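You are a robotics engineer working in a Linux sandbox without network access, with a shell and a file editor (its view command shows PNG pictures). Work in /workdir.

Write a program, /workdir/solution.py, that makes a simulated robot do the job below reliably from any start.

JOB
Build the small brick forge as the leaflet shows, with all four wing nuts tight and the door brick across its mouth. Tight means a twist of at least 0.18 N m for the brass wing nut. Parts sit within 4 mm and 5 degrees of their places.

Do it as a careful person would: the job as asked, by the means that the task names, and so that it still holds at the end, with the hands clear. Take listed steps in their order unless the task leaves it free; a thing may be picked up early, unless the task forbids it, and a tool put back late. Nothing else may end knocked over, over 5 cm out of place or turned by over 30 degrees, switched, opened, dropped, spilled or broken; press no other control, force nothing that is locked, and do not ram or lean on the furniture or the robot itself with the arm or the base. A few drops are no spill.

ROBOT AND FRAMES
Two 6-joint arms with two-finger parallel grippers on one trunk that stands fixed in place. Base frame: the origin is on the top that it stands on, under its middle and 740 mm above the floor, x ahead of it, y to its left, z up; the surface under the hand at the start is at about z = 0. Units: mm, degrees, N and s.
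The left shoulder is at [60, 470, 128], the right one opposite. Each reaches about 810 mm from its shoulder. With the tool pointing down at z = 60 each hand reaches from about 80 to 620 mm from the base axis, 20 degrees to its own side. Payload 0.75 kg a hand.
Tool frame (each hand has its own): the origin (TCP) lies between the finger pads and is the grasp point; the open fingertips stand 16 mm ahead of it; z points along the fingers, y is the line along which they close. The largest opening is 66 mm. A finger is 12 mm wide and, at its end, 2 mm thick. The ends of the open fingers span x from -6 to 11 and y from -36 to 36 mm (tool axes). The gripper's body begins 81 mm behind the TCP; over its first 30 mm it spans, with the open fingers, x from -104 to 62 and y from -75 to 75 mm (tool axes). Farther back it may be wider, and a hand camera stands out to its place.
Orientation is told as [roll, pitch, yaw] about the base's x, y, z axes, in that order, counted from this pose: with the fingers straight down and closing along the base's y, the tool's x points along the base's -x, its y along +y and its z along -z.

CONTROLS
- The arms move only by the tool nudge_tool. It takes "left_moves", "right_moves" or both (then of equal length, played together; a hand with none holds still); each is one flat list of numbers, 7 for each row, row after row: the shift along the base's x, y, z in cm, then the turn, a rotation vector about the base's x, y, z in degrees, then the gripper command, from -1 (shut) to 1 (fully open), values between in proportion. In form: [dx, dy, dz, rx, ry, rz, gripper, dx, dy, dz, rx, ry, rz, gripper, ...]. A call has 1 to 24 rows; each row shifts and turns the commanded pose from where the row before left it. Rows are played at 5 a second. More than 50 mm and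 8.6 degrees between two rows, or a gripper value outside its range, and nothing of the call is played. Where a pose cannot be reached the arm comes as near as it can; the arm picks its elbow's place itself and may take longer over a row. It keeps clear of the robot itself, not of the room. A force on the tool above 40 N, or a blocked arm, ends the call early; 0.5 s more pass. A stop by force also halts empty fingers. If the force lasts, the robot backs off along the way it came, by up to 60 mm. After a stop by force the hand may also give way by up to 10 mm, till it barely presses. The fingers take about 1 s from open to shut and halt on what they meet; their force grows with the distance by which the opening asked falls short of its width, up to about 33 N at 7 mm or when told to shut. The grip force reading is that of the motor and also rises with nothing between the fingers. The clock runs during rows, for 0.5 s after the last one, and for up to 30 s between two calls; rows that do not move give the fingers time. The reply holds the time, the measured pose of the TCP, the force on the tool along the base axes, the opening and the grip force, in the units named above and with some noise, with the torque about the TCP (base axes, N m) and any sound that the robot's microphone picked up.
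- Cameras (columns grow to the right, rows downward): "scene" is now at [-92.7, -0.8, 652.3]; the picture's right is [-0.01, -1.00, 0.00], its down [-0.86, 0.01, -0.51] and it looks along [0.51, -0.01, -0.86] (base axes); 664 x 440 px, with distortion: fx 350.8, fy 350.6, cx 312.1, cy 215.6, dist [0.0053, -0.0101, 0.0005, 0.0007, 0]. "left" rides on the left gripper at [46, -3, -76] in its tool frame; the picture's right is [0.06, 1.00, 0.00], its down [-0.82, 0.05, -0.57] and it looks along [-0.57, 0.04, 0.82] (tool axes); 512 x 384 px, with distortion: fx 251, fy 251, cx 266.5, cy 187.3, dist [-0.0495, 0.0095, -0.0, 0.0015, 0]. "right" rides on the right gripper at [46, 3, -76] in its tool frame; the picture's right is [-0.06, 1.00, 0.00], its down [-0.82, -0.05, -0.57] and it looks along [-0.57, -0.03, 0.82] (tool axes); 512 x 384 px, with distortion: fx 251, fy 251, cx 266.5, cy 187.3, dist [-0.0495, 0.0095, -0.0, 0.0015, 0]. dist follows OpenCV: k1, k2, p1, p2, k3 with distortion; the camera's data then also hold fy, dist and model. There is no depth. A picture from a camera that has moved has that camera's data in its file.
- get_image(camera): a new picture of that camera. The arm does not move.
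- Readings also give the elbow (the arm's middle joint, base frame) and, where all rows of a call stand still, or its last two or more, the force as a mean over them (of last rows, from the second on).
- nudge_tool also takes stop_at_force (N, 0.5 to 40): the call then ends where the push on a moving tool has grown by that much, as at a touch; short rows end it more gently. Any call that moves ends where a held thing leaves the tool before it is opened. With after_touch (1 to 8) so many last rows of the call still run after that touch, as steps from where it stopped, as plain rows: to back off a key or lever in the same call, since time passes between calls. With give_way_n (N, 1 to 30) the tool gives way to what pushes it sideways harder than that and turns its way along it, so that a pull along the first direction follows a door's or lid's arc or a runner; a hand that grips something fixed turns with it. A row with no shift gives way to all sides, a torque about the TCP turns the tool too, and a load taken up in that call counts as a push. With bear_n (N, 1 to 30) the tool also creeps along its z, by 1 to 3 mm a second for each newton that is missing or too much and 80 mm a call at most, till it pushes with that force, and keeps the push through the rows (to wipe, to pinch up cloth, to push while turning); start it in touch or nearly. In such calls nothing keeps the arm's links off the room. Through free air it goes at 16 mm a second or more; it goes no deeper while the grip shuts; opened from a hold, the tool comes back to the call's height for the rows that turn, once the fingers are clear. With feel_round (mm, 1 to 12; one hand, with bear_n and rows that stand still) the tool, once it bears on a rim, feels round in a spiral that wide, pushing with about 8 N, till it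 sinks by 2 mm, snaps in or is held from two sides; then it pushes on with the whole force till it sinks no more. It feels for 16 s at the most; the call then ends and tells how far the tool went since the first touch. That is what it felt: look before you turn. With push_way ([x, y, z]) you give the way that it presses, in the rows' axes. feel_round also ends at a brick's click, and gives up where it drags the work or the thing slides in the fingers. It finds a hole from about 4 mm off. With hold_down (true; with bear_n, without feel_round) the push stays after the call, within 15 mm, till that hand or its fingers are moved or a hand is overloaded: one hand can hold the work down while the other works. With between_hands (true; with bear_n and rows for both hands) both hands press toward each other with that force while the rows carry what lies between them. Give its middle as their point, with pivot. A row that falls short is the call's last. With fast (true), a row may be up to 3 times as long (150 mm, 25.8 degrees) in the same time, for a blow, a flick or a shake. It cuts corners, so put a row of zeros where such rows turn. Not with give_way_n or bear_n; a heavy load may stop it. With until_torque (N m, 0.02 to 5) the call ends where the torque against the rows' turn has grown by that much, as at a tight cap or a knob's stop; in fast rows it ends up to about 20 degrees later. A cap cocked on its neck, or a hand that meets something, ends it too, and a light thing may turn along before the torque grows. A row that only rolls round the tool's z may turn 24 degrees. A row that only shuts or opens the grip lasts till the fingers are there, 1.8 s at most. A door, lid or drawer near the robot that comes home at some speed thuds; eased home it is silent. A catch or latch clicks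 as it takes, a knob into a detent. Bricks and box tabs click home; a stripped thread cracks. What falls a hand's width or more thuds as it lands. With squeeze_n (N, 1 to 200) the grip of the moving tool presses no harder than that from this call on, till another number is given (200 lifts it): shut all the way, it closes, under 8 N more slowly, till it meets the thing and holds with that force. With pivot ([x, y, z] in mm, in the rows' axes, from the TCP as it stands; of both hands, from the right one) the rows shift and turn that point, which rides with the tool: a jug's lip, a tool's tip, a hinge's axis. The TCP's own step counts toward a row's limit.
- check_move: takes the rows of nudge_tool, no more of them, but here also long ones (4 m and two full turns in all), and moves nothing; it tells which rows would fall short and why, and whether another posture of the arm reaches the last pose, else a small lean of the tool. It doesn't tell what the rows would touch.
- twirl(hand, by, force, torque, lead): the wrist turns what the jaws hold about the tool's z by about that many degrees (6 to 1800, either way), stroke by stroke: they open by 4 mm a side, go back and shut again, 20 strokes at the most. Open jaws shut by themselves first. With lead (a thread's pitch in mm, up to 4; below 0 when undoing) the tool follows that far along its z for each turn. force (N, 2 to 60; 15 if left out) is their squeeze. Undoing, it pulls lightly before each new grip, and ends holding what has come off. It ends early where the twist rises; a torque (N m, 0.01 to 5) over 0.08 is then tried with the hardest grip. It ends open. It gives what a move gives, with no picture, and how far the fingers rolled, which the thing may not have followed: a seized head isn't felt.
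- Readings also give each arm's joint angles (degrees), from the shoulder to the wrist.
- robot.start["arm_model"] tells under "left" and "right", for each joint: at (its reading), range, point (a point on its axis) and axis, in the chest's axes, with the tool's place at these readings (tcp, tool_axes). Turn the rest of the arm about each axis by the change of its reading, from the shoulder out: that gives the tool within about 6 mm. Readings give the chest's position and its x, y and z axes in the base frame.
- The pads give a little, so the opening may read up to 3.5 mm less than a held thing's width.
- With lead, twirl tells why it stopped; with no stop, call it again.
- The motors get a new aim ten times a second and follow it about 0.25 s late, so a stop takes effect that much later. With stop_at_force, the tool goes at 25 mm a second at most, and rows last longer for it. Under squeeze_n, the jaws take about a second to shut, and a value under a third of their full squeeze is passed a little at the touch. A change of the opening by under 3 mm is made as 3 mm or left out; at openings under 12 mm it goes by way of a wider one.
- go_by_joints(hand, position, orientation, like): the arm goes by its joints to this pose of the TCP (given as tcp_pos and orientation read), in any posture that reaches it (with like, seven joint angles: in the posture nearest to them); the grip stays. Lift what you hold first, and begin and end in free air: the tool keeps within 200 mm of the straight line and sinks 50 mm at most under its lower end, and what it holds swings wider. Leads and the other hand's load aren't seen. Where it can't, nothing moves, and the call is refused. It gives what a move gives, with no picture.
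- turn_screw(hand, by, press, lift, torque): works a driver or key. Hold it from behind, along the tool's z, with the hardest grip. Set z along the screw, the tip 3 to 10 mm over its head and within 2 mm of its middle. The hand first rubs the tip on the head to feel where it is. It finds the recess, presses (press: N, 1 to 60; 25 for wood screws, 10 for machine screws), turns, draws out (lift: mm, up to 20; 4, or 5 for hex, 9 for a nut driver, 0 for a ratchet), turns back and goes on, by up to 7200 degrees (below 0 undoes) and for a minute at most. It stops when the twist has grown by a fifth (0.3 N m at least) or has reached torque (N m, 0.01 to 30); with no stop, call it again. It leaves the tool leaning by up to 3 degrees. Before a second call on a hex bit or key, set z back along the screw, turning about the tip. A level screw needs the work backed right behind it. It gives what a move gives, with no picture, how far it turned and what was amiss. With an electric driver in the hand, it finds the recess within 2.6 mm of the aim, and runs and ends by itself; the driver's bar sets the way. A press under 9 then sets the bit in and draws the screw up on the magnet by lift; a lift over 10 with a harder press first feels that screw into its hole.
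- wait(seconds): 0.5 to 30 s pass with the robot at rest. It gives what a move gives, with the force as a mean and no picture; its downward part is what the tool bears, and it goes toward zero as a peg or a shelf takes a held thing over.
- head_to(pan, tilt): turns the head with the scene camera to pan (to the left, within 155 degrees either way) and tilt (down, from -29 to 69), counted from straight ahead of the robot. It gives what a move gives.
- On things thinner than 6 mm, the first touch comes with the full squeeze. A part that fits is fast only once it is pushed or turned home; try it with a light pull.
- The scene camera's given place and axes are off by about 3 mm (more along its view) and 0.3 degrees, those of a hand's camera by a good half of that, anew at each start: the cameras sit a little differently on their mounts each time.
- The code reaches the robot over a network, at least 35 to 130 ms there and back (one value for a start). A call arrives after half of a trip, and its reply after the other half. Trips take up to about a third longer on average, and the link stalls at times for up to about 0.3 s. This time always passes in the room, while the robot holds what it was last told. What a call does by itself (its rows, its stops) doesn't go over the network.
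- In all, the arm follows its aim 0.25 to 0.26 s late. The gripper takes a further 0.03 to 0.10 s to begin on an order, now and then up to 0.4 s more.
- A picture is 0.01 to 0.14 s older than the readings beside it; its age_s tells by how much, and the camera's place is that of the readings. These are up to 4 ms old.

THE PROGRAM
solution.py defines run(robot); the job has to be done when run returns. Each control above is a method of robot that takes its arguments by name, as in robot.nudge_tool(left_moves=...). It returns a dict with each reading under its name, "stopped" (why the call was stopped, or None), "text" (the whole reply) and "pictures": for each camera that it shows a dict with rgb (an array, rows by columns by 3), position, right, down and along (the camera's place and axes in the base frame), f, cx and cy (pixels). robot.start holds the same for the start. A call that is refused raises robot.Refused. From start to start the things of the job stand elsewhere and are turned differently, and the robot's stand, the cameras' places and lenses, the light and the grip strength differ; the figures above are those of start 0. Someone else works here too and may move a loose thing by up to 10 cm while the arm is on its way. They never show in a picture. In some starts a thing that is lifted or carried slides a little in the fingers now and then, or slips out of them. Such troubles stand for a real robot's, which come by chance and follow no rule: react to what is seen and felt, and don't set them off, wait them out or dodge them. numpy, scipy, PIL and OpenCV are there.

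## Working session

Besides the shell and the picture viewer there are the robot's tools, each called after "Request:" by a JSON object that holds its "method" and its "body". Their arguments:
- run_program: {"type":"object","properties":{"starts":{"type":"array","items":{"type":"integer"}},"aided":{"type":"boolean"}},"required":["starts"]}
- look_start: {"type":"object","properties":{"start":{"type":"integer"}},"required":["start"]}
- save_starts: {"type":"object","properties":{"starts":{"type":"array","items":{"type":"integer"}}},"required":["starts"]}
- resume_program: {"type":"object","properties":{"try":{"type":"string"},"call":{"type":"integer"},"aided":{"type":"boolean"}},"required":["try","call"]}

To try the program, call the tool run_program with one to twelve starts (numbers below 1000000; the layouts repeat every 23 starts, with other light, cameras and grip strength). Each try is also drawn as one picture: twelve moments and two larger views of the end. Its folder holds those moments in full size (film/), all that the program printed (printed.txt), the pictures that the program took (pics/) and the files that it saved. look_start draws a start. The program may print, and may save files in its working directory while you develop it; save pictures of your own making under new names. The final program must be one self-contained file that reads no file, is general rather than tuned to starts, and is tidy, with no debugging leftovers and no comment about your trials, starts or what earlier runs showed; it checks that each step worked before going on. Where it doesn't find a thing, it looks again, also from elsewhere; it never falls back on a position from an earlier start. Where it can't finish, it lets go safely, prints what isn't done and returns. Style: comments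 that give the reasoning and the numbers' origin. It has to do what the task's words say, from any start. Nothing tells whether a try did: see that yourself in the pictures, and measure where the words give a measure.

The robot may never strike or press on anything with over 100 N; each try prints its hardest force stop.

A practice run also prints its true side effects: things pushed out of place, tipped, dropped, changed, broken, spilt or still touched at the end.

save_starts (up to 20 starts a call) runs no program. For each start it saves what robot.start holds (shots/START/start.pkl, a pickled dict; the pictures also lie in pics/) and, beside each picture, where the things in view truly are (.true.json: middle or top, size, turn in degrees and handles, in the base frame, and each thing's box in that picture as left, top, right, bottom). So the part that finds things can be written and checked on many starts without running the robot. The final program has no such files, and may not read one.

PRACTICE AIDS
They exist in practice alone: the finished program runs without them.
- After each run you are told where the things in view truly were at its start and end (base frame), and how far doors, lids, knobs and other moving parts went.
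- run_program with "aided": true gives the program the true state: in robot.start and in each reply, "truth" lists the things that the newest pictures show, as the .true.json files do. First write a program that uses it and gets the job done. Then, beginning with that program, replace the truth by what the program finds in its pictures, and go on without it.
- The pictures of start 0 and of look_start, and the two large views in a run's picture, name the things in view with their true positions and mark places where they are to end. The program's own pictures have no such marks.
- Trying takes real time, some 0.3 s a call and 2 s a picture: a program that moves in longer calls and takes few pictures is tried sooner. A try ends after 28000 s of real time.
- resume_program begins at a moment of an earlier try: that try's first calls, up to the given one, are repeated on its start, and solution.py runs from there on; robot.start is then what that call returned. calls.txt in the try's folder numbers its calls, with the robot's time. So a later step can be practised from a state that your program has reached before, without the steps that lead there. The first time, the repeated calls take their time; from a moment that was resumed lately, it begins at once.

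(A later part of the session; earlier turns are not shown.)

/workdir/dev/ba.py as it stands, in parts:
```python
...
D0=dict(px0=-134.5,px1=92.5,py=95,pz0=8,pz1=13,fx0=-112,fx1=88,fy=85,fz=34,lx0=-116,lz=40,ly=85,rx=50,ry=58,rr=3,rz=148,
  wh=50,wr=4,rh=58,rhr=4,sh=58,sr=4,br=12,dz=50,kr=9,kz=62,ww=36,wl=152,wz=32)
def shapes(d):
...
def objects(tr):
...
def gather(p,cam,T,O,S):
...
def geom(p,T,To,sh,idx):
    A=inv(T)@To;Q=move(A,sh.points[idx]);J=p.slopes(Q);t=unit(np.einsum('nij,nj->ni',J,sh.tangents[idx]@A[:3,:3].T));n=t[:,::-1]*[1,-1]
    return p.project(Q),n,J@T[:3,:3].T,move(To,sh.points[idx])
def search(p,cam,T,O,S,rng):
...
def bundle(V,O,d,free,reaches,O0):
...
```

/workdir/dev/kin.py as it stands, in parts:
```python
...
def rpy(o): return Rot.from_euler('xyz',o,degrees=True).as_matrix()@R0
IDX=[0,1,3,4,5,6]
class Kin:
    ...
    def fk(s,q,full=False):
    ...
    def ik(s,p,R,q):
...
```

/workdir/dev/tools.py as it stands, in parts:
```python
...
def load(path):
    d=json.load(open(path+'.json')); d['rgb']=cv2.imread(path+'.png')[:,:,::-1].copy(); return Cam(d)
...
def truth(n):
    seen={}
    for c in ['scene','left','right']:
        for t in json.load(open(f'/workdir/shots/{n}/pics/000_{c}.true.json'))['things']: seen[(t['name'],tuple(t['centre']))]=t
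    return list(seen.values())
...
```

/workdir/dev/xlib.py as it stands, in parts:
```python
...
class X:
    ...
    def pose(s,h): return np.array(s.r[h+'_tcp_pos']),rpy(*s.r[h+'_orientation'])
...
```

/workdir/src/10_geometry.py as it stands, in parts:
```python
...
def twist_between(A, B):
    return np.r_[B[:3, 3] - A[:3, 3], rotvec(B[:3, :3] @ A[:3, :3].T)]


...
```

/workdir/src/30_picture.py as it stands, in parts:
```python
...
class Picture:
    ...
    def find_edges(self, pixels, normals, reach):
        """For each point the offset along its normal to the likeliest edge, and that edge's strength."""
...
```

```bash
cd /workdir && cat dev/base.py dev/kin.py dev/ba2.py dev/cal.py; cat dev/x3.py; cat runs/007_start3/notes.txt | head -30
```

```text
import glob,sys
for f in sorted(glob.glob('/workdir/src/*.py')):
    exec(compile(open(f).read(),f,'exec'),globals())
import pickle,json
from tools import montage,start,truth
np.set_printoptions(precision=2,suppress=True,linewidth=170)
import numpy as np
from scipy.spatial.transform import Rotation as Rot
R0=np.diag([-1.,1,-1])
def rpy(o): return Rot.from_euler('xyz',o,degrees=True).as_matrix()@R0
IDX=[0,1,3,4,5,6]
class Kin:
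    def __init__(s,m,chest):
        s.q0=np.array(m['at'])[IDX]; s.pt=np.array(m['point'])[IDX]+chest; s.ax=np.array(m['axis'])[IDX]
        s.ax/=np.linalg.norm(s.ax,axis=1)[:,None]
        s.p0=np.array(m['tcp'])+chest; s.Rt=np.array(m['tool_axes']).T
    def fk(s,q,full=False):
        R=np.eye(3);t=np.zeros(3);P=[];A=[]
        for i in range(6):
            P.append(R@s.pt[i]+t);A.append(R@s.ax[i])
            Ri=Rot.from_rotvec(s.ax[i]*np.radians(q[i]-s.q0[i])).as_matrix()
            t=t+R@(s.pt[i]-Ri@s.pt[i]);R=R@Ri
        p=R@s.p0+t
        if full:
            P=np.array(P);A=np.array(A)
            return p,R@s.Rt,np.vstack([np.cross(A,p-P).T,A.T]),P,A
        return p,R@s.Rt
    def ik(s,p,R,q):
        q=np.array(q,float)
        for _ in range(30):
            p1,R1,J,_,_=s.fk(q,True)
            e=np.r_[p-p1,Rot.from_matrix(R@R1.T).as_rotvec()]
            q+=np.degrees(np.linalg.solve(J,e))
            if np.abs(e).max()<1e-6:break
        return q
from ba import *
from kin import Kin,IDX
O=objects(truth(0));O0=[list(o) for o in O];d=dict(D0);d.update(px0=-135.5,px1=91.5,pz0=13,pz1=18,fx0=-114,fx1=82,fz=38,lx0=-118,lz=48,rx=51,ry=59,wh=51,rh=59,sh=59,sr=3.75,br=11.7,kr=9.5,kz=61)
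S=shapes(d);rng=np.random.default_rng(0)
V=[]
for i,(n,k,r) in enumerate(L):
    if i in (0,21,23,25,27,29,32,42,44,46,48,52,54,56,58,60,62,64,66,68,71,72):
        for cam,data in r['pictures'].items():
            p=Picture(data);T=search(p,cam,p.told,O,S,rng);p.maps={};V.append([i,cam,p,T])
bundle(V,O,d,[],[5,3,3],O0)
free=[f for f in d if f not in('rz','ww','wl','wz')]
C=bundle(V,O,d,free,[6,5,4,4,3,3,2,2,1.5,1.5],O0)
print({f:float(round(d[f],2)) for f in d});S=shapes(d)
ims=[draw(p,c,T,O,S,3)[y:y+800,x:x+900] for i,c,p,T in V for (j,x,y) in((23,420,60),(27,400,300),(29,400,280),(60,0,0)) if i==j]
montage(ims,2,'../tmp/a.png')
pickle.dump([(i,c,p.told,T,C[6*v:6*v+6,6*v:6*v+6]) for v,(i,c,p,T) in enumerate(V)],open('../tmp/poses.pkl','wb'))
from base import *
from kin import Kin,IDX
L=pickle.load(open('../runs/005_start0/log.pkl','rb'));s=L[0][2]
P=pickle.load(open('../tmp/poses.pkl','rb'))
print(L[21][2].keys())
qs={}
def Q(i,h,told):
    j=i
    while h+'_joint angles' not in L[j][2]: j-=1
    qs[i]=np.array(L[j][2][h+'_joint angles'])[IDX]; return qs[i]
for h in('right','left'):
    K=Kin(s['arm_model'][h],np.array(s['chest position']))
    A=[];b=[];ids=[]
    for i,c,told,T,C in P:
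        if c!=h: continue
        q=Q(i,h,told)
        p,R,J,Pt,Ax=K.fk(q,True)
        Jc=np.vstack([np.cross(Ax,told[:3,3]-Pt).T,Ax.T])*DEG
        M=np.zeros((6,6));M[:3,:3]=R;M[3:,3:]=R*DEG
        w=np.r_[[1/.4]*3,[1/(.12*DEG)]*3]
        A.append(np.c_[Jc,M]*w[:,None]);b.append(twist_between(told,T)*w);ids.append(i)
        if i==0: print('mount',(inv(pose(p,R))@told).round(3))
    pr=np.diag(np.r_[[1/2.]*6,[1/1.5]*3,[1/.2]*3])
    x=np.linalg.lstsq(np.vstack(A+[pr]),np.r_[np.concatenate(b),np.zeros(12)],rcond=None)[0]
    print(h,x)
    for i,a,bb in zip(ids,A,b): r=(bb-a@x)/w;print(i,r[:3],r[3:]/DEG,qs[i])
def run(robot):
    x=X(robot); s=robot.start; rng=np.random.default_rng(1)
    try:
        x.go('left',[250,450,280],tool(0)); x.go('right',[250,-450,280],tool(0))
        for pan,tilt in ((0,55),(25,55),(-25,55)):
            x.call('head_to',pan=pan,tilt=tilt); x.pic('scene')
        for h,sg in(('right',-1),('left',1)):
            K=Kin(s['arm_model'][h],np.array(s['chest position']))
            def meas():
                p,R=x.pose(h); return K.ik(p,R,np.array(x.r[h+'_joint angles'])[IDX])
            def goq(q1):
                q0=meas(); n=int(max(np.abs(q1-q0).max()/5,1))+1; rows=[]
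                for i in range(n):
                    p0,Ra=K.fk(q0+(q1-q0)*i/n);p1,Rb=K.fk(q0+(q1-q0)*(i+1)/n)
                    rows.append([*((p1-p0)/10),*Rot.from_matrix(Rb@Ra.T).as_rotvec(degrees=True),1])
                rows+=[[0,0,0,0,0,0,1]]
                for i in range(0,len(rows),24): x.call('nudge_tool',**{h+'_moves':[float(v) for r in rows[i:i+24] for v in r]})
            x.go(h,[250,sg*200,230],tool(0,15))
            for g in (0.2,-0.5,-1,1):
                x.call('nudge_tool',**{h+'_moves':[0,0,0,0,0,0,g]*2}); x.pic(h); x.say(g,x.r[h+'_width'])
            k=0
            while k<14:
                p=np.array([rng.uniform(170,400),sg*rng.uniform(0,420),rng.uniform(195,250)])
                R=tool(rng.uniform(-130,130),rng.uniform(0,28),rng.uniform(-12,12))
                w=p-200*R[:,2]
                if np.linalg.norm(w-[60,sg*470,128])>570 or np.hypot(w[0],w[1])<190 or w[0]>400: continue
                q=K.ik(p,R,meas())
                if np.abs(q[5])>165 or not(20<q[4]<120) or abs(q[3])>70 or not 20<q[2]<170 or np.abs(q-meas())[5]>150: continue
                sgn=rng.choice([-1,1],6)
                goq(q+2.5*sgn); goq(q); x.pic(h)
                if k%2==0: goq(q-2.5*sgn); goq(q); x.pic(h)
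                k+=1
            goq(K.ik(np.array([250,sg*250,260.]),tool(0),[45,0,90,0,90,45])); x.go(h,[250,sg*450,280],tool(0))
    finally: x.save()
1 left [250 450 280] -> [250.8, 448.6, 282.3] [-0.2, -0.1, 0.0] F [5.5, -1.2, 3.3] w 66.0 [6.2, -30.5, 0.0, 107.9, 0.2, 102.5, 6.2]
2 right [ 250 -450  280] -> [252.2, -451.4, 283.8] [-0.3, -0.2, 0.1] F [4.3, -0.4, 3.3] w 66.0 [5.8, -30.3, 0.0, 107.5, -0.3, 102.6, 5.6]
9 right [ 250 -200  230] -> [246.8, -203.2, 227.7] [-1.1, 14.8, -0.4] F [-4.3, -5.2, -2.4] w 66.0 [48.6, 0.1, 0.0, 91.2, 10.6, 99.1, 49.6]
0.2 40.0
-0.5 17.1
-1 0.0
1 66.0
87 right [ 250 -450  280] -> [251.2, -449.2, 282.3] [0.8, -0.1, 0.2] F [4.9, 0.9, 3.0] w 66.0 [5.4, -30.5, 0.0, 107.9, 0.8, 102.4, 5.3]
88 left [250 200 230] -> [249.4, 203.2, 227.4] [0.8, 14.7, 0.2] F [-2.8, 6.1, -2.7] w 66.0 [48.3, 0.2, 0.0, 91.1, 10.6, 98.9, 49.1]
0.2 40.0
-0.5 17.1
-1 0.0
1 66.0
164 left [250 450 280] -> [250.2, 450.0, 286.9] [-1.0, -0.3, 0.3] F [4.4, -0.4, 1.4] w 66.0 [5.0, -30.7, 0.0, 107.2, 1.0, 103.2, 5.5]
```

```bash
cd /workdir && cat dev/ba.py dev/xlib.py dev/tools.py; python3 -c "
import sys; sys.path.insert(0,'dev')
from tools import *
for t in truth(3): print({k:v for k,v in t.items() if k!='box'})
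" | head -30
```

```text
from base import *
L=pickle.load(open('../runs/005_start0/log.pkl','rb'))
D0=dict(px0=-134.5,px1=92.5,py=95,pz0=8,pz1=13,fx0=-112,fx1=88,fy=85,fz=34,lx0=-116,lz=40,ly=85,rx=50,ry=58,rr=3,rz=148,
  wh=50,wr=4,rh=58,rhr=4,sh=58,sr=4,br=12,dz=50,kr=9,kz=62,ww=36,wl=152,wz=32)
def shapes(d):
    S={}
    rods=[cone(a*d['rx'],b*d['ry'],(d['fz'],d['rz']),(d['rr'],)*2,6) for a in(-1,1) for b in (-1,1)]
    mk=lambda xs,ys,zs:box(xs,ys,zs,5)
    S['forge base']=Shape([mk((d['px0'],d['px1']),(-d['py'],d['py']),(d['pz0'],d['pz1'])),mk((d['fx0'],d['fx1']),(-d['fy'],d['fy']),(d['pz1'],d['fz'])),mk((d['lx0'],d['fx0']),(-d['ly'],d['ly']),(d['pz1'],d['lz']))]+rods)
    S['wall brick']=Shape([box((-d['wl']/2,d['wl']/2),(-d['ww']/2,d['ww']/2),(-16,d['wz']-16))],[(s*d['wh'],0,d['wz']-16,d['wr'],1) for s in(-1,1)])
    S['roof brick']=Shape([block(154,50,32)],[(s*d['rh'],0,16,d['rhr'],1) for s in(-1,1)])
    S['clamp strap']=Shape([block(150,25,5)],[(s*d['sh'],0,2.5,d['sr'],1) for s in(-1,1)])
    S['short brick']=Shape([block(78,36,32)])
    S['burner brick']=Shape([block(154,48,56)],[(0,0,28,d['br'],1)])
    S['door brick']=Shape([box((-55,55),(-16,16),(0,d['dz'])),cone(0,0,(d['kz'],73),(d['kr'],)*2)])
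    return S
def objects(tr):
    O=[]
    for t in tr:
        n=t['name'];c=np.array(t['centre']);y=t['yaw']
        if n=='forge base': O.append([n,flat(c[0],c[1],0,y+90)@pose((21,0,0))])
        elif n=='wall brick': O.append([n,flat(*c,y+90)])
        elif n=='door brick': O.append([n,flat(c[0],c[1],0,y)])
        elif n=='clamp strap': O.append([n,flat(c[0],c[1],14.5,y)])
        elif n in('roof brick','short brick','burner brick'): O.append([n,flat(*c,y)])
    return O
def fmask(p):
    g=cv2.GaussianBlur(p.rgb.max(2),(0,0),1.5)
    return None
FING={'right':[[(0,180),(60,183),(183,128),(192,135),(194,155),(112,384),(0,384)],[(345,120),(356,118),(512,165),(512,384),(440,384),(343,150)]],
      'left':[[(0,158),(60,160),(178,119),(186,125),(186,155),(88,384),(0,384)],[(338,134),(350,128),(470,185),(512,180),(512,384),(405,384),(337,158)]]}
def gather(p,cam,T,O,S):
    out=[]
    mask=np.zeros((p.height,p.width),np.uint8)
    for poly in FING.get(cam,[]): cv2.fillPoly(mask,[np.array(poly)],1)
    mask=cv2.dilate(mask,np.ones((15,15),np.uint8))
    for k,(n,To) in enumerate(O):
        sh=S[n]; eye=move(inv(To),T[:3,3]); ok,outl=sh.facing(eye)
        Q=move(inv(T)@To,sh.points); uv=p.project(Q)
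        ok&=p.inside(uv,4)&(Q[:,2]>20)
        idx=np.flatnonzero(ok)
        idx=idx[mask[uv[idx,1].astype(int),uv[idx,0].astype(int)]==0]
        W=move(To,sh.points[idx]); vis=np.ones(len(idx),bool)
        for (n2,T2) in O:
            A=inv(T2);e=move(A,T[:3,3]);PP=move(A,W)
            for s in S[n2].solids:
                if len(idx): vis&=~s.hides(e,PP,0.7)
        idx=idx[vis]
        if len(idx)>5 and (cam=='scene' or norm(To[:3,3]-T[:3,3])<450): out.append((k,idx))
    return out
def geom(p,T,To,sh,idx):
    A=inv(T)@To;Q=move(A,sh.points[idx]);J=p.slopes(Q);t=unit(np.einsum('nij,nj->ni',J,sh.tangents[idx]@A[:3,:3].T));n=t[:,::-1]*[1,-1]
    return p.project(Q),n,J@T[:3,:3].T,move(To,sh.points[idx])
def search(p,cam,T,O,S,rng):
    G=gather(p,cam,T,O,S)
    if not G: return T
    parts=[geom(p,T,O[k][1],S[O[k][0]],idx) for k,idx in G]
    uv,n,J,W=[np.concatenate(x) for x in zip(*parts)]
    sel=rng.permutation(len(uv))[:400];uv,n,J,W=uv[sel],n[sel],J[sel],W[sel]
    Jt=-np.concatenate([J,np.cross((W-T[:3,3])[:,None],J)],2)
    sd=np.r_[[7]*3,[3*DEG]*3]; H=rng.normal(size=(6000,6))*sd
    for blur in (10,6,6,3,3,1.5):
        s=p.edge_support(uv+np.einsum('nij,hj->hni',Jt,H),n,blur).mean(1)-0.004*((H/sd)**2).sum(1)
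        best=H[np.argsort(-s)[:40]]; top=best[0]
        C=np.cov(best.T)*0.3+np.diag(sd**2)*1e-4
        H=np.vstack([best,best[rng.integers(0,40,1500)]+rng.multivariate_normal(np.zeros(6),C,1500)])
    return twisted(T,top)
def draw(p,cam,T,O,S,k=2):
    im=cv2.resize(p.rgb,None,fx=k,fy=k,interpolation=cv2.INTER_CUBIC)
    for j,idx in gather(p,cam,T,O,S):
        uv,n,_,_=geom(p,T,O[j][1],S[O[j][0]],idx)
        o,st=p.find_edges(uv,n,1.5)
        for u,g in zip(uv,(np.abs(o)<0.8)&(st>.2)): cv2.circle(im,tuple(np.round(((u+.5)*k-.5)*16).astype(int)),16,(0,255,0) if g else (255,0,0),-1,cv2.LINE_AA,4)
    return im
def bundle(V,O,d,free,reaches,O0):
    for reach in reaches:
        S=shapes(d); dS={}
        for f in free:
            e=dict(d);e[f]+=1e-3;dS[f]=shapes(e)
        N=6*len(V)+3*len(O)+len(free);Hs=np.zeros((N,N));g=np.zeros(N);res=[]
        for v,(i,cam,p,T) in enumerate(V):
            for k,idx in gather(p,cam,T,O,S):
                nme,To=O[k];sh=S[nme]
                uv,n,J,W=geom(p,T,To,sh,idx);o,st=p.find_edges(uv,n,reach)
                a=np.einsum('ni,nij->nj',n,J)
                w=np.clip((st-0.15)/0.5,0,1)/(1+(o/(0.25*reach))**2)**2/0.5**2
                A=np.zeros((len(idx),N))
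                A[:,6*v:6*v+6]=-np.c_[a,np.cross(W-T[:3,3],a)]
                b=6*len(V)+3*k;A[:,b:b+2]=a[:,:2];A[:,b+2]=np.cross(W-To[:3,3],a)[:,2]
                for j,f in enumerate(free):
                    if len(dS[f][nme].points)==len(sh.points):
                        A[:,N-len(free)+j]=(((dS[f][nme].points[idx]-sh.points[idx])/1e-3@To[:3,:3].T)*a).sum(1)
                Hs+=A.T@(A*w[:,None]);g+=A.T@(w*o);res+=list(o[(st>.3)&(np.abs(o)<1.2)])
            W_=np.r_[[1/10**2]*3,[1/(4*DEG)**2]*3];s=slice(6*v,6*v+6);Hs[s,s]+=np.diag(W_);g[s]-=W_*twist_between(p.told,T)
        for k in range(len(O)):
            W_=np.r_[1/.3**2,1/.3**2,1/(.3*DEG)**2]*(1e-3 if O[k][0]=='forge base' else 1);s=slice(6*len(V)+3*k,6*len(V)+3*k+3);Hs[s,s]+=np.diag(W_);g[s]-=W_*twist_between(O0[k][1],O[k][1])[[0,1,5]]
        for j in range(len(free)): Hs[N-1-j,N-1-j]+=1
        x=np.linalg.solve(Hs,g)
        for v in range(len(V)): V[v][3]=twisted(V[v][3],x[6*v:6*v+6])
        for k in range(len(O)):
            b=6*len(V)+3*k;O[k][1]=twisted(O[k][1],np.r_[x[b:b+2],0,0,0,x[b+2]])
        for j,f in enumerate(free): d[f]+=x[N-len(free)+j]
        print(reach,len(res),np.std(res).round(3))
    return np.linalg.inv(Hs)
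if __name__=='__main__':
    O=objects(truth(0));O0=[list(o) for o in O];d=dict(D0);S=shapes(d);rng=np.random.default_rng(0)
    V=[]
    for i,(n,k,r) in enumerate(L):
        if i in (0,21,23,25,27,29,32,42,44,46,48,52,54,56,58,60,62,64,66,68):
            for cam,data in r['pictures'].items():
                p=Picture(data);T=search(p,cam,p.told,O,S,rng);p.maps={};V.append([i,cam,p,T])
    bundle(V,O,d,[],[5,4,3,3],O0)
    free=[f for f in d if f not in('rz',)]
    C=bundle(V,O,d,free,[5,5,4,4,3,3,2,2,1.5,1.5],O0)
    print({f:round(d[f],2) for f in d});S=shapes(d)
    for i,cam,p,T in V: t=twist_between(p.told,T);print(i,cam,t[:3],t[3:]/DEG)
    for o,o0 in zip(O,O0): t=twist_between(o0[1],o[1]);print(o[0],t[:2],round(t[5]/DEG,2))
    montage([draw(p,c,T,O,S,1.3) for i,c,p,T in V if i in(21,23,25,27,29,42,52,60,46)],3,'../tmp/a.png')
import numpy as np, pickle, time
from scipy.spatial.transform import Rotation as Rot
np.set_printoptions(precision=2,suppress=True,linewidth=170)
R0=np.diag([-1.,1,-1])
def rpy(*o): return Rot.from_euler('xyz',o,degrees=True).as_matrix()@R0
def tool(yaw,pitch=0,roll=0):
    return Rot.from_euler('z',yaw,degrees=True).as_matrix()@rpy(roll,pitch,0)
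class X:
    def __init__(s,robot):
        s.robot=robot; s.r=robot.start; s.log=[('start',{},robot.start)]; s.g={'left':1,'right':1}
    def call(s,name,**k):
        t=time.time()
        r=getattr(s.robot,name)(**k); s.log.append((name,k,r))
        if 'left_tcp_pos' in r: s.r=r
        extra=[l for l in r['text'].split('\n') if not l.startswith(('left_','right_','chest','head pan','time_s')) and 'allow a turn' not in l]
        if (extra and extra!=["taken"]) or r["stopped"]: s.say('   ',len(s.log)-1,name,r['stopped'],extra)
        return r
    def pose(s,h): return np.array(s.r[h+'_tcp_pos']),rpy(*s.r[h+'_orientation'])
    def go(s,h,p,R,g=None,step=35,**k):
        if g is not None: s.g[h]=g
        p0,Ra=s.pose(h)
        d=np.array(p,float)-p0; w=Rot.from_matrix(R@Ra.T).as_rotvec(degrees=True)
        n=int(max(np.linalg.norm(d)/step,np.linalg.norm(w)/8))+1
        row=[float(x) for x in [*(d/n/10),*(w/n),s.g[h]]]
        while n>22:
            s.call('nudge_tool',**{h+'_moves':row*22},**k); n-=22
        r=s.call('nudge_tool',**{h+'_moves':row*n+[0,0,0,0,0,0,s.g[h]]*2},**k)
        s.say(len(s.log)-1,h,np.array(p),'->',r[h+'_tcp_pos'],r[h+'_orientation'],'F',r[h+'_contact_force'],'w',r[h+'_width'],r[h+'_joint angles'])
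        return r
    def pic(s,c): return s.call('get_image',camera=c)
    def save(s):
        pickle.dump(s.log,open('log.pkl','wb'))
    def say(s,*a):
        with open('notes.txt','a') as f: print(*a,file=f)
import json,pickle,cv2,numpy as np
from scipy.spatial.transform import Rotation as Rot
np.set_printoptions(precision=2,suppress=True,linewidth=170)
class Cam:
    def __init__(s,d):
        s.p=np.array(d['position'],float)
        R=np.array([d['right'],d['down'],d['along']],float).T
        u,_,v=np.linalg.svd(R); s.R=u@v
        s.K=np.array([[d['f'],0,d['cx']],[0,d['fy'],d['cy']],[0,0,1.]]); s.dist=np.array(d['dist'],float)
        s.rgb=d.get('rgb')
    def proj(s,P):
        P=np.atleast_2d(np.array(P,float)); Q=(P-s.p)@s.R
        return cv2.projectPoints(Q,np.zeros(3),np.zeros(3),s.K,s.dist)[0][:,0]
    def ray(s,uv):
        uv=np.atleast_2d(np.array(uv,float))
        n=cv2.undistortPoints(uv[:,None],s.K,s.dist)[:,0]
        return np.c_[n,np.ones(len(n))]@s.R.T
    def onz(s,uv,z):
        r=s.ray(uv); return s.p+r*((z-s.p[2])/r[:,2])[:,None]
def load(path):
    d=json.load(open(path+'.json')); d['rgb']=cv2.imread(path+'.png')[:,:,::-1].copy(); return Cam(d)
def start(n): return pickle.load(open(f'/workdir/shots/{n}/start.pkl','rb'))
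def truth(n):
    seen={}
    for c in ['scene','left','right']:
        for t in json.load(open(f'/workdir/shots/{n}/pics/000_{c}.true.json'))['things']: seen[(t['name'],tuple(t['centre']))]=t
    return list(seen.values())
def montage(ims,cols,path,scale=1):
    ims=[cv2.resize(i,None,fx=scale,fy=scale,interpolation=cv2.INTER_CUBIC) if scale!=1 else i for i in ims]
    H=max(i.shape[0] for i in ims);W=max(i.shape[1] for i in ims)
    rows=(len(ims)+cols-1)//cols
    out=np.zeros((rows*H,cols*W,3),np.uint8)
    for k,i in enumerate(ims): out[k//cols*H:k//cols*H+i.shape[0],k%cols*W:k%cols*W+i.shape[1]]=i
    cv2.imwrite(path,out[:,:,::-1])
{'name': 'forge base', 'centre': [331.0, 3.0, 74.0], 'size': [190.0, 227.0, 148.0], 'yaw': -88.0, 'tilt': 0, 'foot_top_z': [0.0, 148.0]}
{'name': 'wall brick', 'centre': [287.0, 154.0, 16.0], 'size': [36.0, 152.0, 32.0], 'yaw': -85.0, 'tilt': 0, 'foot_top_z': [0.0, 32.0]}
{'name': 'wall brick', 'centre': [168.0, 72.0, 16.0], 'size': [36.0, 152.0, 32.0], 'yaw': 176.0, 'tilt': 0, 'foot_top_z': [0.0, 32.0]}
{'name': 'wall brick', 'centre': [428.0, 248.0, 16.0], 'size': [36.0, 152.0, 32.0], 'yaw': 92.0, 'tilt': 0, 'foot_top_z': [0.0, 32.0]}
{'name': 'wall brick', 'centre': [302.0, 517.0, 16.0], 'size': [36.0, 152.0, 32.0], 'yaw': -46.0, 'tilt': 0, 'foot_top_z': [0.0, 32.0]}
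{'name': 'short brick', 'centre': [515.0, 373.0, 16.0], 'size': [78.0, 36.0, 32.0], 'yaw': 110.0, 'tilt': 0, 'foot_top_z': [0.0, 32.0]}
{'name': 'roof brick', 'centre': [364.0, -464.0, 16.0], 'size': [154.0, 50.0, 32.0], 'yaw': 12.0, 'tilt': 0, 'foot_top_z': [0.0, 32.0]}
{'name': 'clamp strap', 'centre': [234.0, -327.0, 15.0], 'size': [150.0, 25.0, 5.0], 'yaw': -10.0, 'tilt': 0, 'foot_top_z': [12.0, 17.0]}
{'name': 'short brick', 'centre': [177.0, 293.0, 16.0], 'size': [78.0, 36.0, 32.0], 'yaw': -179.0, 'tilt': 0, 'foot_top_z': [0.0, 32.0]}
{'name': 'roof brick', 'centre': [111.0, -158.0, 16.0], 'size': [154.0, 50.0, 32.0], 'yaw': -81.0, 'tilt': 0, 'foot_top_z': [0.0, 32.0]}
{'name': 'clamp strap', 'centre': [225.0, -383.0, 15.0], 'size': [150.0, 25.0, 5.0], 'yaw': -10.0, 'tilt': 0, 'foot_top_z': [12.0, 17.0]}
{'name': 'burner brick', 'centre': [474.0, -202.0, 28.0], 'size': [154.0, 48.0, 56.0], 'yaw': 99.0, 'tilt': 0, 'foot_top_z': [0.0, 56.0]}
{'name': 'gas burner', 'centre': [280.0, 229.0, 74.0], 'size': [38.0, 38.0, 147.0], 'yaw': 66.0, 'tilt': 0, 'foot_top_z': [0.0, 147.0]}
{'name': 'door brick', 'centre': [497.0, 63.0, 37.0], 'size': [110.0, 32.0, 73.0], 'yaw': 85.0, 'tilt': 0, 'foot_top_z': [0.0, 73.0]}
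{'name': 'brass wing nut', 'centre': [485.0, -87.0, 5.0], 'size': [33.0, 14.0, 18.0], 'yaw': 83.0, 'tilt': 112, 'foot_top_z': [-5.0, 15.0]}
{'name': 'brass wing nut', 'centre': [599.0, -404.0, 5.0], 'size': [33.0, 14.0, 18.0], 'yaw': 83.0, 'tilt': 112, 'foot_top_z': [-5.0, 15.0]}
```

```bash
cd /workdir/dev && cat > ba3.py <<'EOF'
from ba import *
from kin import Kin,IDX
n=int(sys.argv[1])
L=pickle.load(open(f'../runs/007_start{n}/log.pkl','rb'))
seen={}
for _,_,r in L:
    for t in r.get('truth',[]) or []:
        seen[(t['name'],tuple(t['centre']))]=t
tr=list(seen.values()); print(len(tr),len(truth(n)))
O=objects(tr);O0=[list(o) for o in O];d=dict(D0);d.update(px0=-134.5,px1=92.5,pz0=14,pz1=18.5,fx0=-114,fx1=85,fz=38,lx0=-118,lz=46,rx=51,ry=59,wh=51,rh=59,sh=59,sr=3.75,br=11.7,kr=9.4,kz=61)
for o in O+O0:
    if o[0]=='forge base': o[1]=o[1]@pose((1,0,0))
d.update(px0=-135.5,px1=91.5,fx0=-115,fx1=84,lx0=-119)
S=shapes(d);rng=np.random.default_rng(0)
V=[];Q={}
last=None;g=1
for i,(nm,k,r) in enumerate(L):
    if 'left_joint angles' in r: last=r
    if nm=='get_image':
        for cam,data in r['pictures'].items():
            if cam!='scene' and last[cam+'_width']<60: continue
            p=Picture(data);T=search(p,cam,p.told,O,S,rng);p.maps={};V.append([i,cam,p,T]);Q[i]=last
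C=bundle(V,O,d,[],[6,5,4,3,3,2,2,1.5,1.5],O0)
out=[]
for v,(i,c,p,T) in enumerate(V):
    cnt=0;tot=0
    for k,idx in gather(p,c,T,O,S):
        uv,nn,J,W=geom(p,T,O[k][1],S[O[k][0]],idx);o,st=p.find_edges(uv,nn,1.5);cnt+=((np.abs(o)<.8)&(st>.2)).sum();tot+=len(o)
    out.append((i,c,p.told,T,C[6*v:6*v+6,6*v:6*v+6],{k:v for k,v in Q[i].items() if k not in('pictures','truth','text')},cnt,tot))
pickle.dump((L[0][2]['arm_model'],L[0][2]['chest position'],out),open(f'../tmp/poses{n}.pkl','wb'))
EOF
time (python3 ba3.py 3 & python3 ba3.py 6; wait; python3 ba3.py 23) | tail -32
```

```text
16 16
6 27897 0.533
5 30065 0.426
4 31041 0.408
3 30980 0.4
3 30979 0.398
2 31324 0.399
2 31333 0.399
1.5 31451 0.4
1.5 31427 0.401
16 16
6 29051 0.529
5 31464 0.408
4 32061 0.389
3 32467 0.386
3 32440 0.384
2 32741 0.385
2 32790 0.385
1.5 32972 0.388
1.5 32996 0.389
17 16
6 31908 0.493
5 33192 0.349
4 33657 0.339
3 34070 0.338
3 34053 0.337
2 34333 0.337
2 34349 0.338
1.5 34466 0.339
1.5 34484 0.341
real	1m12.602s
user	2m3.241s
sys	0m4.559s
```

```bash
cd /workdir/dev && cat > cal2.py <<'EOF'
from base import *
from kin import Kin,IDX,rpy
def load(n,h):
    am,ch,out=pickle.load(open(f'../tmp/poses{n}.pkl','rb'))
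    K=Kin(am[h],np.array(ch));rows=[]
    for i,c,told,T,C,r,cnt,tot in out:
        if c!=h or cnt<0.55*tot or cnt<200: continue
        q=K.ik(np.array(r[h+'_tcp_pos']),rpy(r[h+'_orientation']),np.array(r[h+'_joint angles'])[IDX])
        rows.append((i,q,told,T,C,r))
    return K,rows,out
if __name__=='__main__':
  for n in (3,6,23):
    for h in('right','left'):
        K,rows,out=load(n,h)
        if h=='right':
            for i,c,told,T,C,r,cnt,tot in out:
                if c=='scene': t=twist_between(told,T);print('scene',i,t[:3],t[3:]/DEG,'cam frame',told[:3,:3].T@t[:3],told[:3,:3].T@t[3:]/DEG)
        A=[];b=[]
        for i,q,told,T,C,r in rows:
            p,R,J,Pt,Ax=K.fk(q,True)
            Jc=np.vstack([np.cross(Ax,told[:3,3]-Pt).T,Ax.T])*DEG
            M=np.zeros((6,6));M[:3,:3]=R;M[3:,3:]=R*DEG
            w=np.r_[[1/.4]*3,[1/(.12*DEG)]*3]
            A.append(np.c_[Jc,M]*w[:,None]);b.append(twist_between(told,T)*w)
        pr=np.diag(np.r_[[1/2.]*6,[1/1.5]*3,[1/.2]*3])
        x=np.linalg.lstsq(np.vstack(A+[pr]),np.r_[np.concatenate(b),np.zeros(12)],rcond=None)[0]
        res=np.array([(bb-a@x)/w for a,bb in zip(A,b)]);res[:,3:]/=DEG
        print(n,h,len(rows),x,'rms',res.std(0))
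        if n==3:
            for (i,q,*_),r in zip(rows,res): print('  ',i,r,q.round(0),np.array(_[-1][h+'_joint angles'])[IDX]-q)
EOF
python3 cal2.py
```

```text
scene 4 [ 1.08 -0.74  2.67] [ 0.09  0.23 -0.06] cam frame [ 0.74 -2.42 -1.57] [-0.23 -0.04  0.1 ]
scene 6 [ 1.33 -0.43  1.38] [ 0.05  0.14 -0.1 ] cam frame [ 0.96 -1.63 -0.54] [-0.11 -0.03  0.14]
scene 8 [-0.01  0.61  2.99] [ 0.08  0.19 -0.1 ] cam frame [-0.55 -1.49 -2.61] [-0.21  0.06  0.08]
3 right 22 [ 2.35  0.15 -0.08 -4.87 -0.6  -2.39 -0.64  1.6  -5.04  0.04 -0.    0.01] rms [1.23 0.99 0.86 0.23 0.16 0.06]
   17 [-0.76  0.7  -0.32 -0.03 -0.24 -0.01] [49.  0. 91. 11. 99. 50.] [ 0.02  0.02 -0.01  0.    0.01 -0.05]
   21 [-2.14 -0.04  0.11 -0.06 -0.12  0.08] [ 24. -24. 119.  -9.  83. -92.] [-0.08  0.07 -0.01  0.04  0.05 -0.02]
   24 [-2.32  0.24 -0.19 -0.02 -0.17  0.07] [ 25. -25. 120.  -8.  83. -92.] [ 0.08  0.05 -0.04  0.01  0.07  0.05]
   27 [-0.25  1.15 -0.41 -0.22  0.04  0.  ] [ 67.  -0.  89. -17. 104. -55.] [ 0.07 -0.04  0.02 -0.04 -0.02 -0.04]
   30 [ 0.54  0.67 -0.32 -0.07 -0.25 -0.08] [ 49.  19.  63.  15. 103.  50.] [-0.07  0.04 -0.06  0.05  0.03  0.02]
   33 [ 0.55  0.57 -0.21 -0.12 -0.24 -0.05] [ 49.  21.  62.  15. 104.  50.] [ 0.01 -0.    0.03  0.   -0.01 -0.07]
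   36 [ 1.46  0.47 -0.25 -0.31 -0.13 -0.04] [ 55.  23.  58.  -4.  92. 135.] [ 0.03 -0.05  0.02 -0.02 -0.02  0.  ]
   40 [-1.4   0.37 -0.38  0.06 -0.06 -0.  ] [ 58. -10. 105.  -2. 103.  -1.] [-0.03  0.01  0.06 -0.07 -0.1  -0.04]
   43 [-1.6   0.37 -0.2   0.06 -0.05  0.01] [ 58. -11. 106.  -2. 103.  -1.] [-0.02  0.02  0.01  0.07  0.06  0.01]
   46 [-0.92  0.92 -0.17 -0.07 -0.23  0.03] [ 57. -13. 109.  -8.  81. -71.] [-0.01 -0.05  0.03 -0.03  0.   -0.01]
   50 [ 0.08  1.04  1.74 -0.08  0.31 -0.03] [ 19. -11. 101.   8.  99.  55.] [ 0.02  0.1  -0.1  -0.06  0.01  0.04]
   53 [-0.54  1.65  1.1  -0.24  0.24 -0.09] [ 20.  -9. 102.   9. 100.  55.] [-0.   -0.   -0.09 -0.    0.08  0.01]
   56 [ 0.22  1.22 -0.33 -0.22 -0.09 -0.08] [ 69.  19.  70. -14. 111. -56.] [ 0.01 -0.   -0.12  0.    0.01 -0.04]
   59 [ 0.11 -0.47 -0.1  -0.14  0.02 -0.07] [45. 10. 84. -1. 97. 48.] [-0.   -0.02 -0.03 -0.03 -0.01  0.03]
   62 [ 0.41 -0.41 -0.07 -0.13  0.04 -0.09] [44.  9. 84. -1. 97. 47.] [-0.07 -0.04 -0.01  0.02 -0.    0.01]
   66 [ 0.97  0.17  0.   -0.21  0.1   0.02] [ 47.   3.  93. -12.  84. -73.] [ 0.02  0.06 -0.03 -0.07 -0.02 -0.01]
   69 [ 0.95 -0.24 -1.38  0.27  0.07 -0.1 ] [ 60.   8.  87.   5. 102. -26.] [ 0.09  0.02 -0.03  0.02  0.    0.01]
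   72 [ 1.46 -0.12 -1.04  0.28  0.14  0.07] [ 61.   5.  86.   5. 101. -27.] [ 0.    0.03  0.01 -0.05 -0.03 -0.  ]
   75 [-0.69  1.06  0.55  0.02  0.07 -0.15] [ 39.  -6. 101.   9. 101.  69.] [-0.05 -0.05  0.    0.01 -0.   -0.01]
   79 [ 0.73 -0.29 -0.12 -0.1  -0.13  0.04] [ 47.   7.  87.  -3.  83. -59.] [-0.   -0.01  0.02  0.09  0.04 -0.02]
   82 [ 1.12  0.21  0.17 -0.13 -0.08  0.06] [ 47.   4.  88.  -2.  84. -59.] [ 0.02  0.04 -0.09  0.01  0.01 -0.  ]
   85 [-2.98 -3.45  2.77  0.8  -0.36 -0.04] [ 20.  -1.  95.  11. 108.  55.] [-0.03 -0.01 -0.01  0.08 -0.03 -0.04]
3 left 22 [ 0.56  0.3  -0.33 -1.79  0.57 -0.15 -0.46  1.14  0.51  0.03 -0.06 -0.02] rms [0.41 0.48 0.34 0.09 0.08 0.04]
   96 [-0.48  0.   -0.14  0.02 -0.07 -0.01] [48.  0. 91. 11. 99. 49.] [-0.04  0.03 -0.02 -0.03 -0.03 -0.03]
   99 [ 0.12 -0.47  0.31  0.07  0.01 -0.01] [ 64.  23.  62.  12. 115.  38.] [-0.    0.08 -0.05 -0.06  0.12 -0.04]
   102 [-0.08 -0.05  0.24  0.07  0.03 -0.  ] [ 65.  20.  64.  11. 115.  37.] [-0.03  0.02 -0.05  0.03 -0.05 -0.07]
   105 [-0.1   0.07 -0.19  0.11 -0.03 -0.04] [ 58. -17. 116. -22.  97. -53.] [-0.01  0.01  0.07 -0.06 -0.    0.01]
   109 [ 0.28 -0.31  0.39  0.09  0.07 -0.03] [ 71.  18.  66.   5. 107.  90.] [-0.01  0.03 -0.03  0.03 -0.02  0.02]
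   112 [ 0.16 -0.43  0.41  0.05  0.02  0.14] [ 71.  19.  66.   4. 106.  90.] [-0.02  0.07 -0.07  0.04  0.12  0.03]
   115 [ 0.17 -0.9  -0.66  0.19  0.06 -0.04] [ 44. -12. 103.  11.  70. 159.] [ 0.05 -0.01  0.04 -0.05 -0.03  0.13]
   118 [ 0.14  0.6  -0.03 -0.01  0.07  0.01] [ 63.  -5. 103.   7.  78.  87.] [ 0.01 -0.03  0.04  0.    0.02  0.02]
   121 [ 0.59  0.73 -0.2  -0.07  0.02  0.01] [ 62.  -5. 102.   8.  78.  87.] [-0.03 -0.03  0.06  0.02 -0.04 -0.06]
   124 [-0.27  0.3  -0.68 -0.18 -0.07 -0.01] [ 32.   6.  90.  13. 100.  15.] [-0.07  0.01  0.06 -0.04 -0.02 -0.1 ]
   127 [-0.91 -0.14  0.48 -0.03 -0.23 -0.  ] [ 25.  -3. 104.  24.  85. 100.] [0.   0.05 0.02 0.03 0.05 0.03]
   130 [-0.57 -0.43  0.07  0.01 -0.14 -0.01] [ 26.  -5. 103.  24.  84. 101.] [-0.08  0.01 -0.02  0.04  0.02 -0.08]
   133 [ 0.44 -1.15  0.53  0.19  0.1  -0.01] [ 65.  13.  74.  25.  84. 103.] [-0.04  0.08 -0.1   0.    0.09 -0.04]
   136 [-0.32 -0.08 -0.32 -0.   -0.06  0.03] [49. -6. 98.  7. 98. 49.] [ 0.03  0.03 -0.05 -0.07 -0.03 -0.02]
   139 [-0.05 -0.05 -0.18 -0.01  0.01  0.04] [49. -7. 99.  8. 97. 48.] [-0.06 -0.   -0.07  0.02 -0.02  0.06]
   142 [ 0.31  0.62  0.02 -0.06  0.07 -0.  ] [65. -6. 99.  7. 85. 95.] [ 0.06 -0.02 -0.   -0.07  0.    0.1 ]
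   145 [-0.06  0.02  0.09  0.03 -0.02  0.  ] [58. -9. 99. -8. 98. -3.] [-0.07  0.05 -0.01 -0.09 -0.02 -0.09]
   148 [-0.74 -0.5   0.52 -0.   -0.17  0.06] [ 59. -10.  99.  -8.  97.  -4.] [-0.07  0.08 -0.03  0.02  0.    0.03]
   151 [ 0.51  0.65 -0.26 -0.12  0.1  -0.03] [ 51.  15.  75.  -3. 113. -23.] [ 0.03  0.12 -0.1  -0.06  0.06  0.04]
   154 [ 0.41 -0.12  0.04  0.01  0.05  0.01] [ 51. -17. 112.  15.  76.  83.] [ 0.01 -0.01 -0.   -0.02  0.03 -0.05]
   157 [ 0.56  0.02 -0.08 -0.05  0.04  0.02] [ 51. -18. 112.  16.  76.  81.] [ 0.07 -0.03  0.02  0.02 -0.1   0.13]
   161 [ 0.25 -0.54  0.2   0.09  0.02 -0.06] [ 22.  -5.  97. -11.  95. -66.] [ 0.05  0.03 -0.08  0.02  0.05  0.02]
scene 4 [-2.91 -0.01  4.38] [ 0.06  0.49 -0.06] cam frame [ 0.01 -0.12 -5.26] [-0.49 -0.01  0.08]
scene 6 [-3.29 -1.41  3.85] [-0.05  0.43 -0.02] cam frame [-0.11  0.72 -5.21] [-0.41 -0.1   0.09]
scene 8 [-1.89  0.17  4.91] [ 0.22  0.49 -0.04] cam frame [ 0.64 -1.35 -5.05] [-0.54  0.03  0.03]
6 right 22 [ 0.79  0.28  0.   -2.29 -0.18 -0.05 -1.54  0.14  0.33 -0.07 -0.13 -0.01] rms [0.61 1.33 0.75 0.26 0.12 0.07]
6 left 22 [ 2.28  0.36 -0.33 -5.09 -0.52  3.59 -0.87 -0.04  0.55  0.09  0.15 -0.04] rms [1.43 0.66 0.66 0.16 0.15 0.03]
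scene 4 [-5.   -3.74 -0.48] [-0.18  0.1   0.18] cam frame [ 3.75  4.37 -2.47] [-0.1   0.05 -0.26]
scene 6 [-3.65 -4.66 -0.77] [-0.17 -0.01  0.18] cam frame [ 2.68  4.77 -2.39] [-0.07  0.03 -0.24]
scene 8 [-4.97 -2.43  0.22] [-0.14  0.27  0.17] cam frame [ 4.29  2.73 -2.18] [-0.18  0.1  -0.28]
23 right 22 [-1.83 -0.02 -0.5   2.85  1.05 -1.8  -0.43 -1.47 -1.76 -0.04 -0.12  0.04] rms [1.55 0.83 0.63 0.12 0.15 0.07]
23 left 22 [-0.11  0.57 -1.3  -1.1   1.89  1.51  1.59  2.24 -3.05 -0.16 -0.03 -0.06] rms [0.47 0.94 1.22 0.19 0.09 0.1 ]
```

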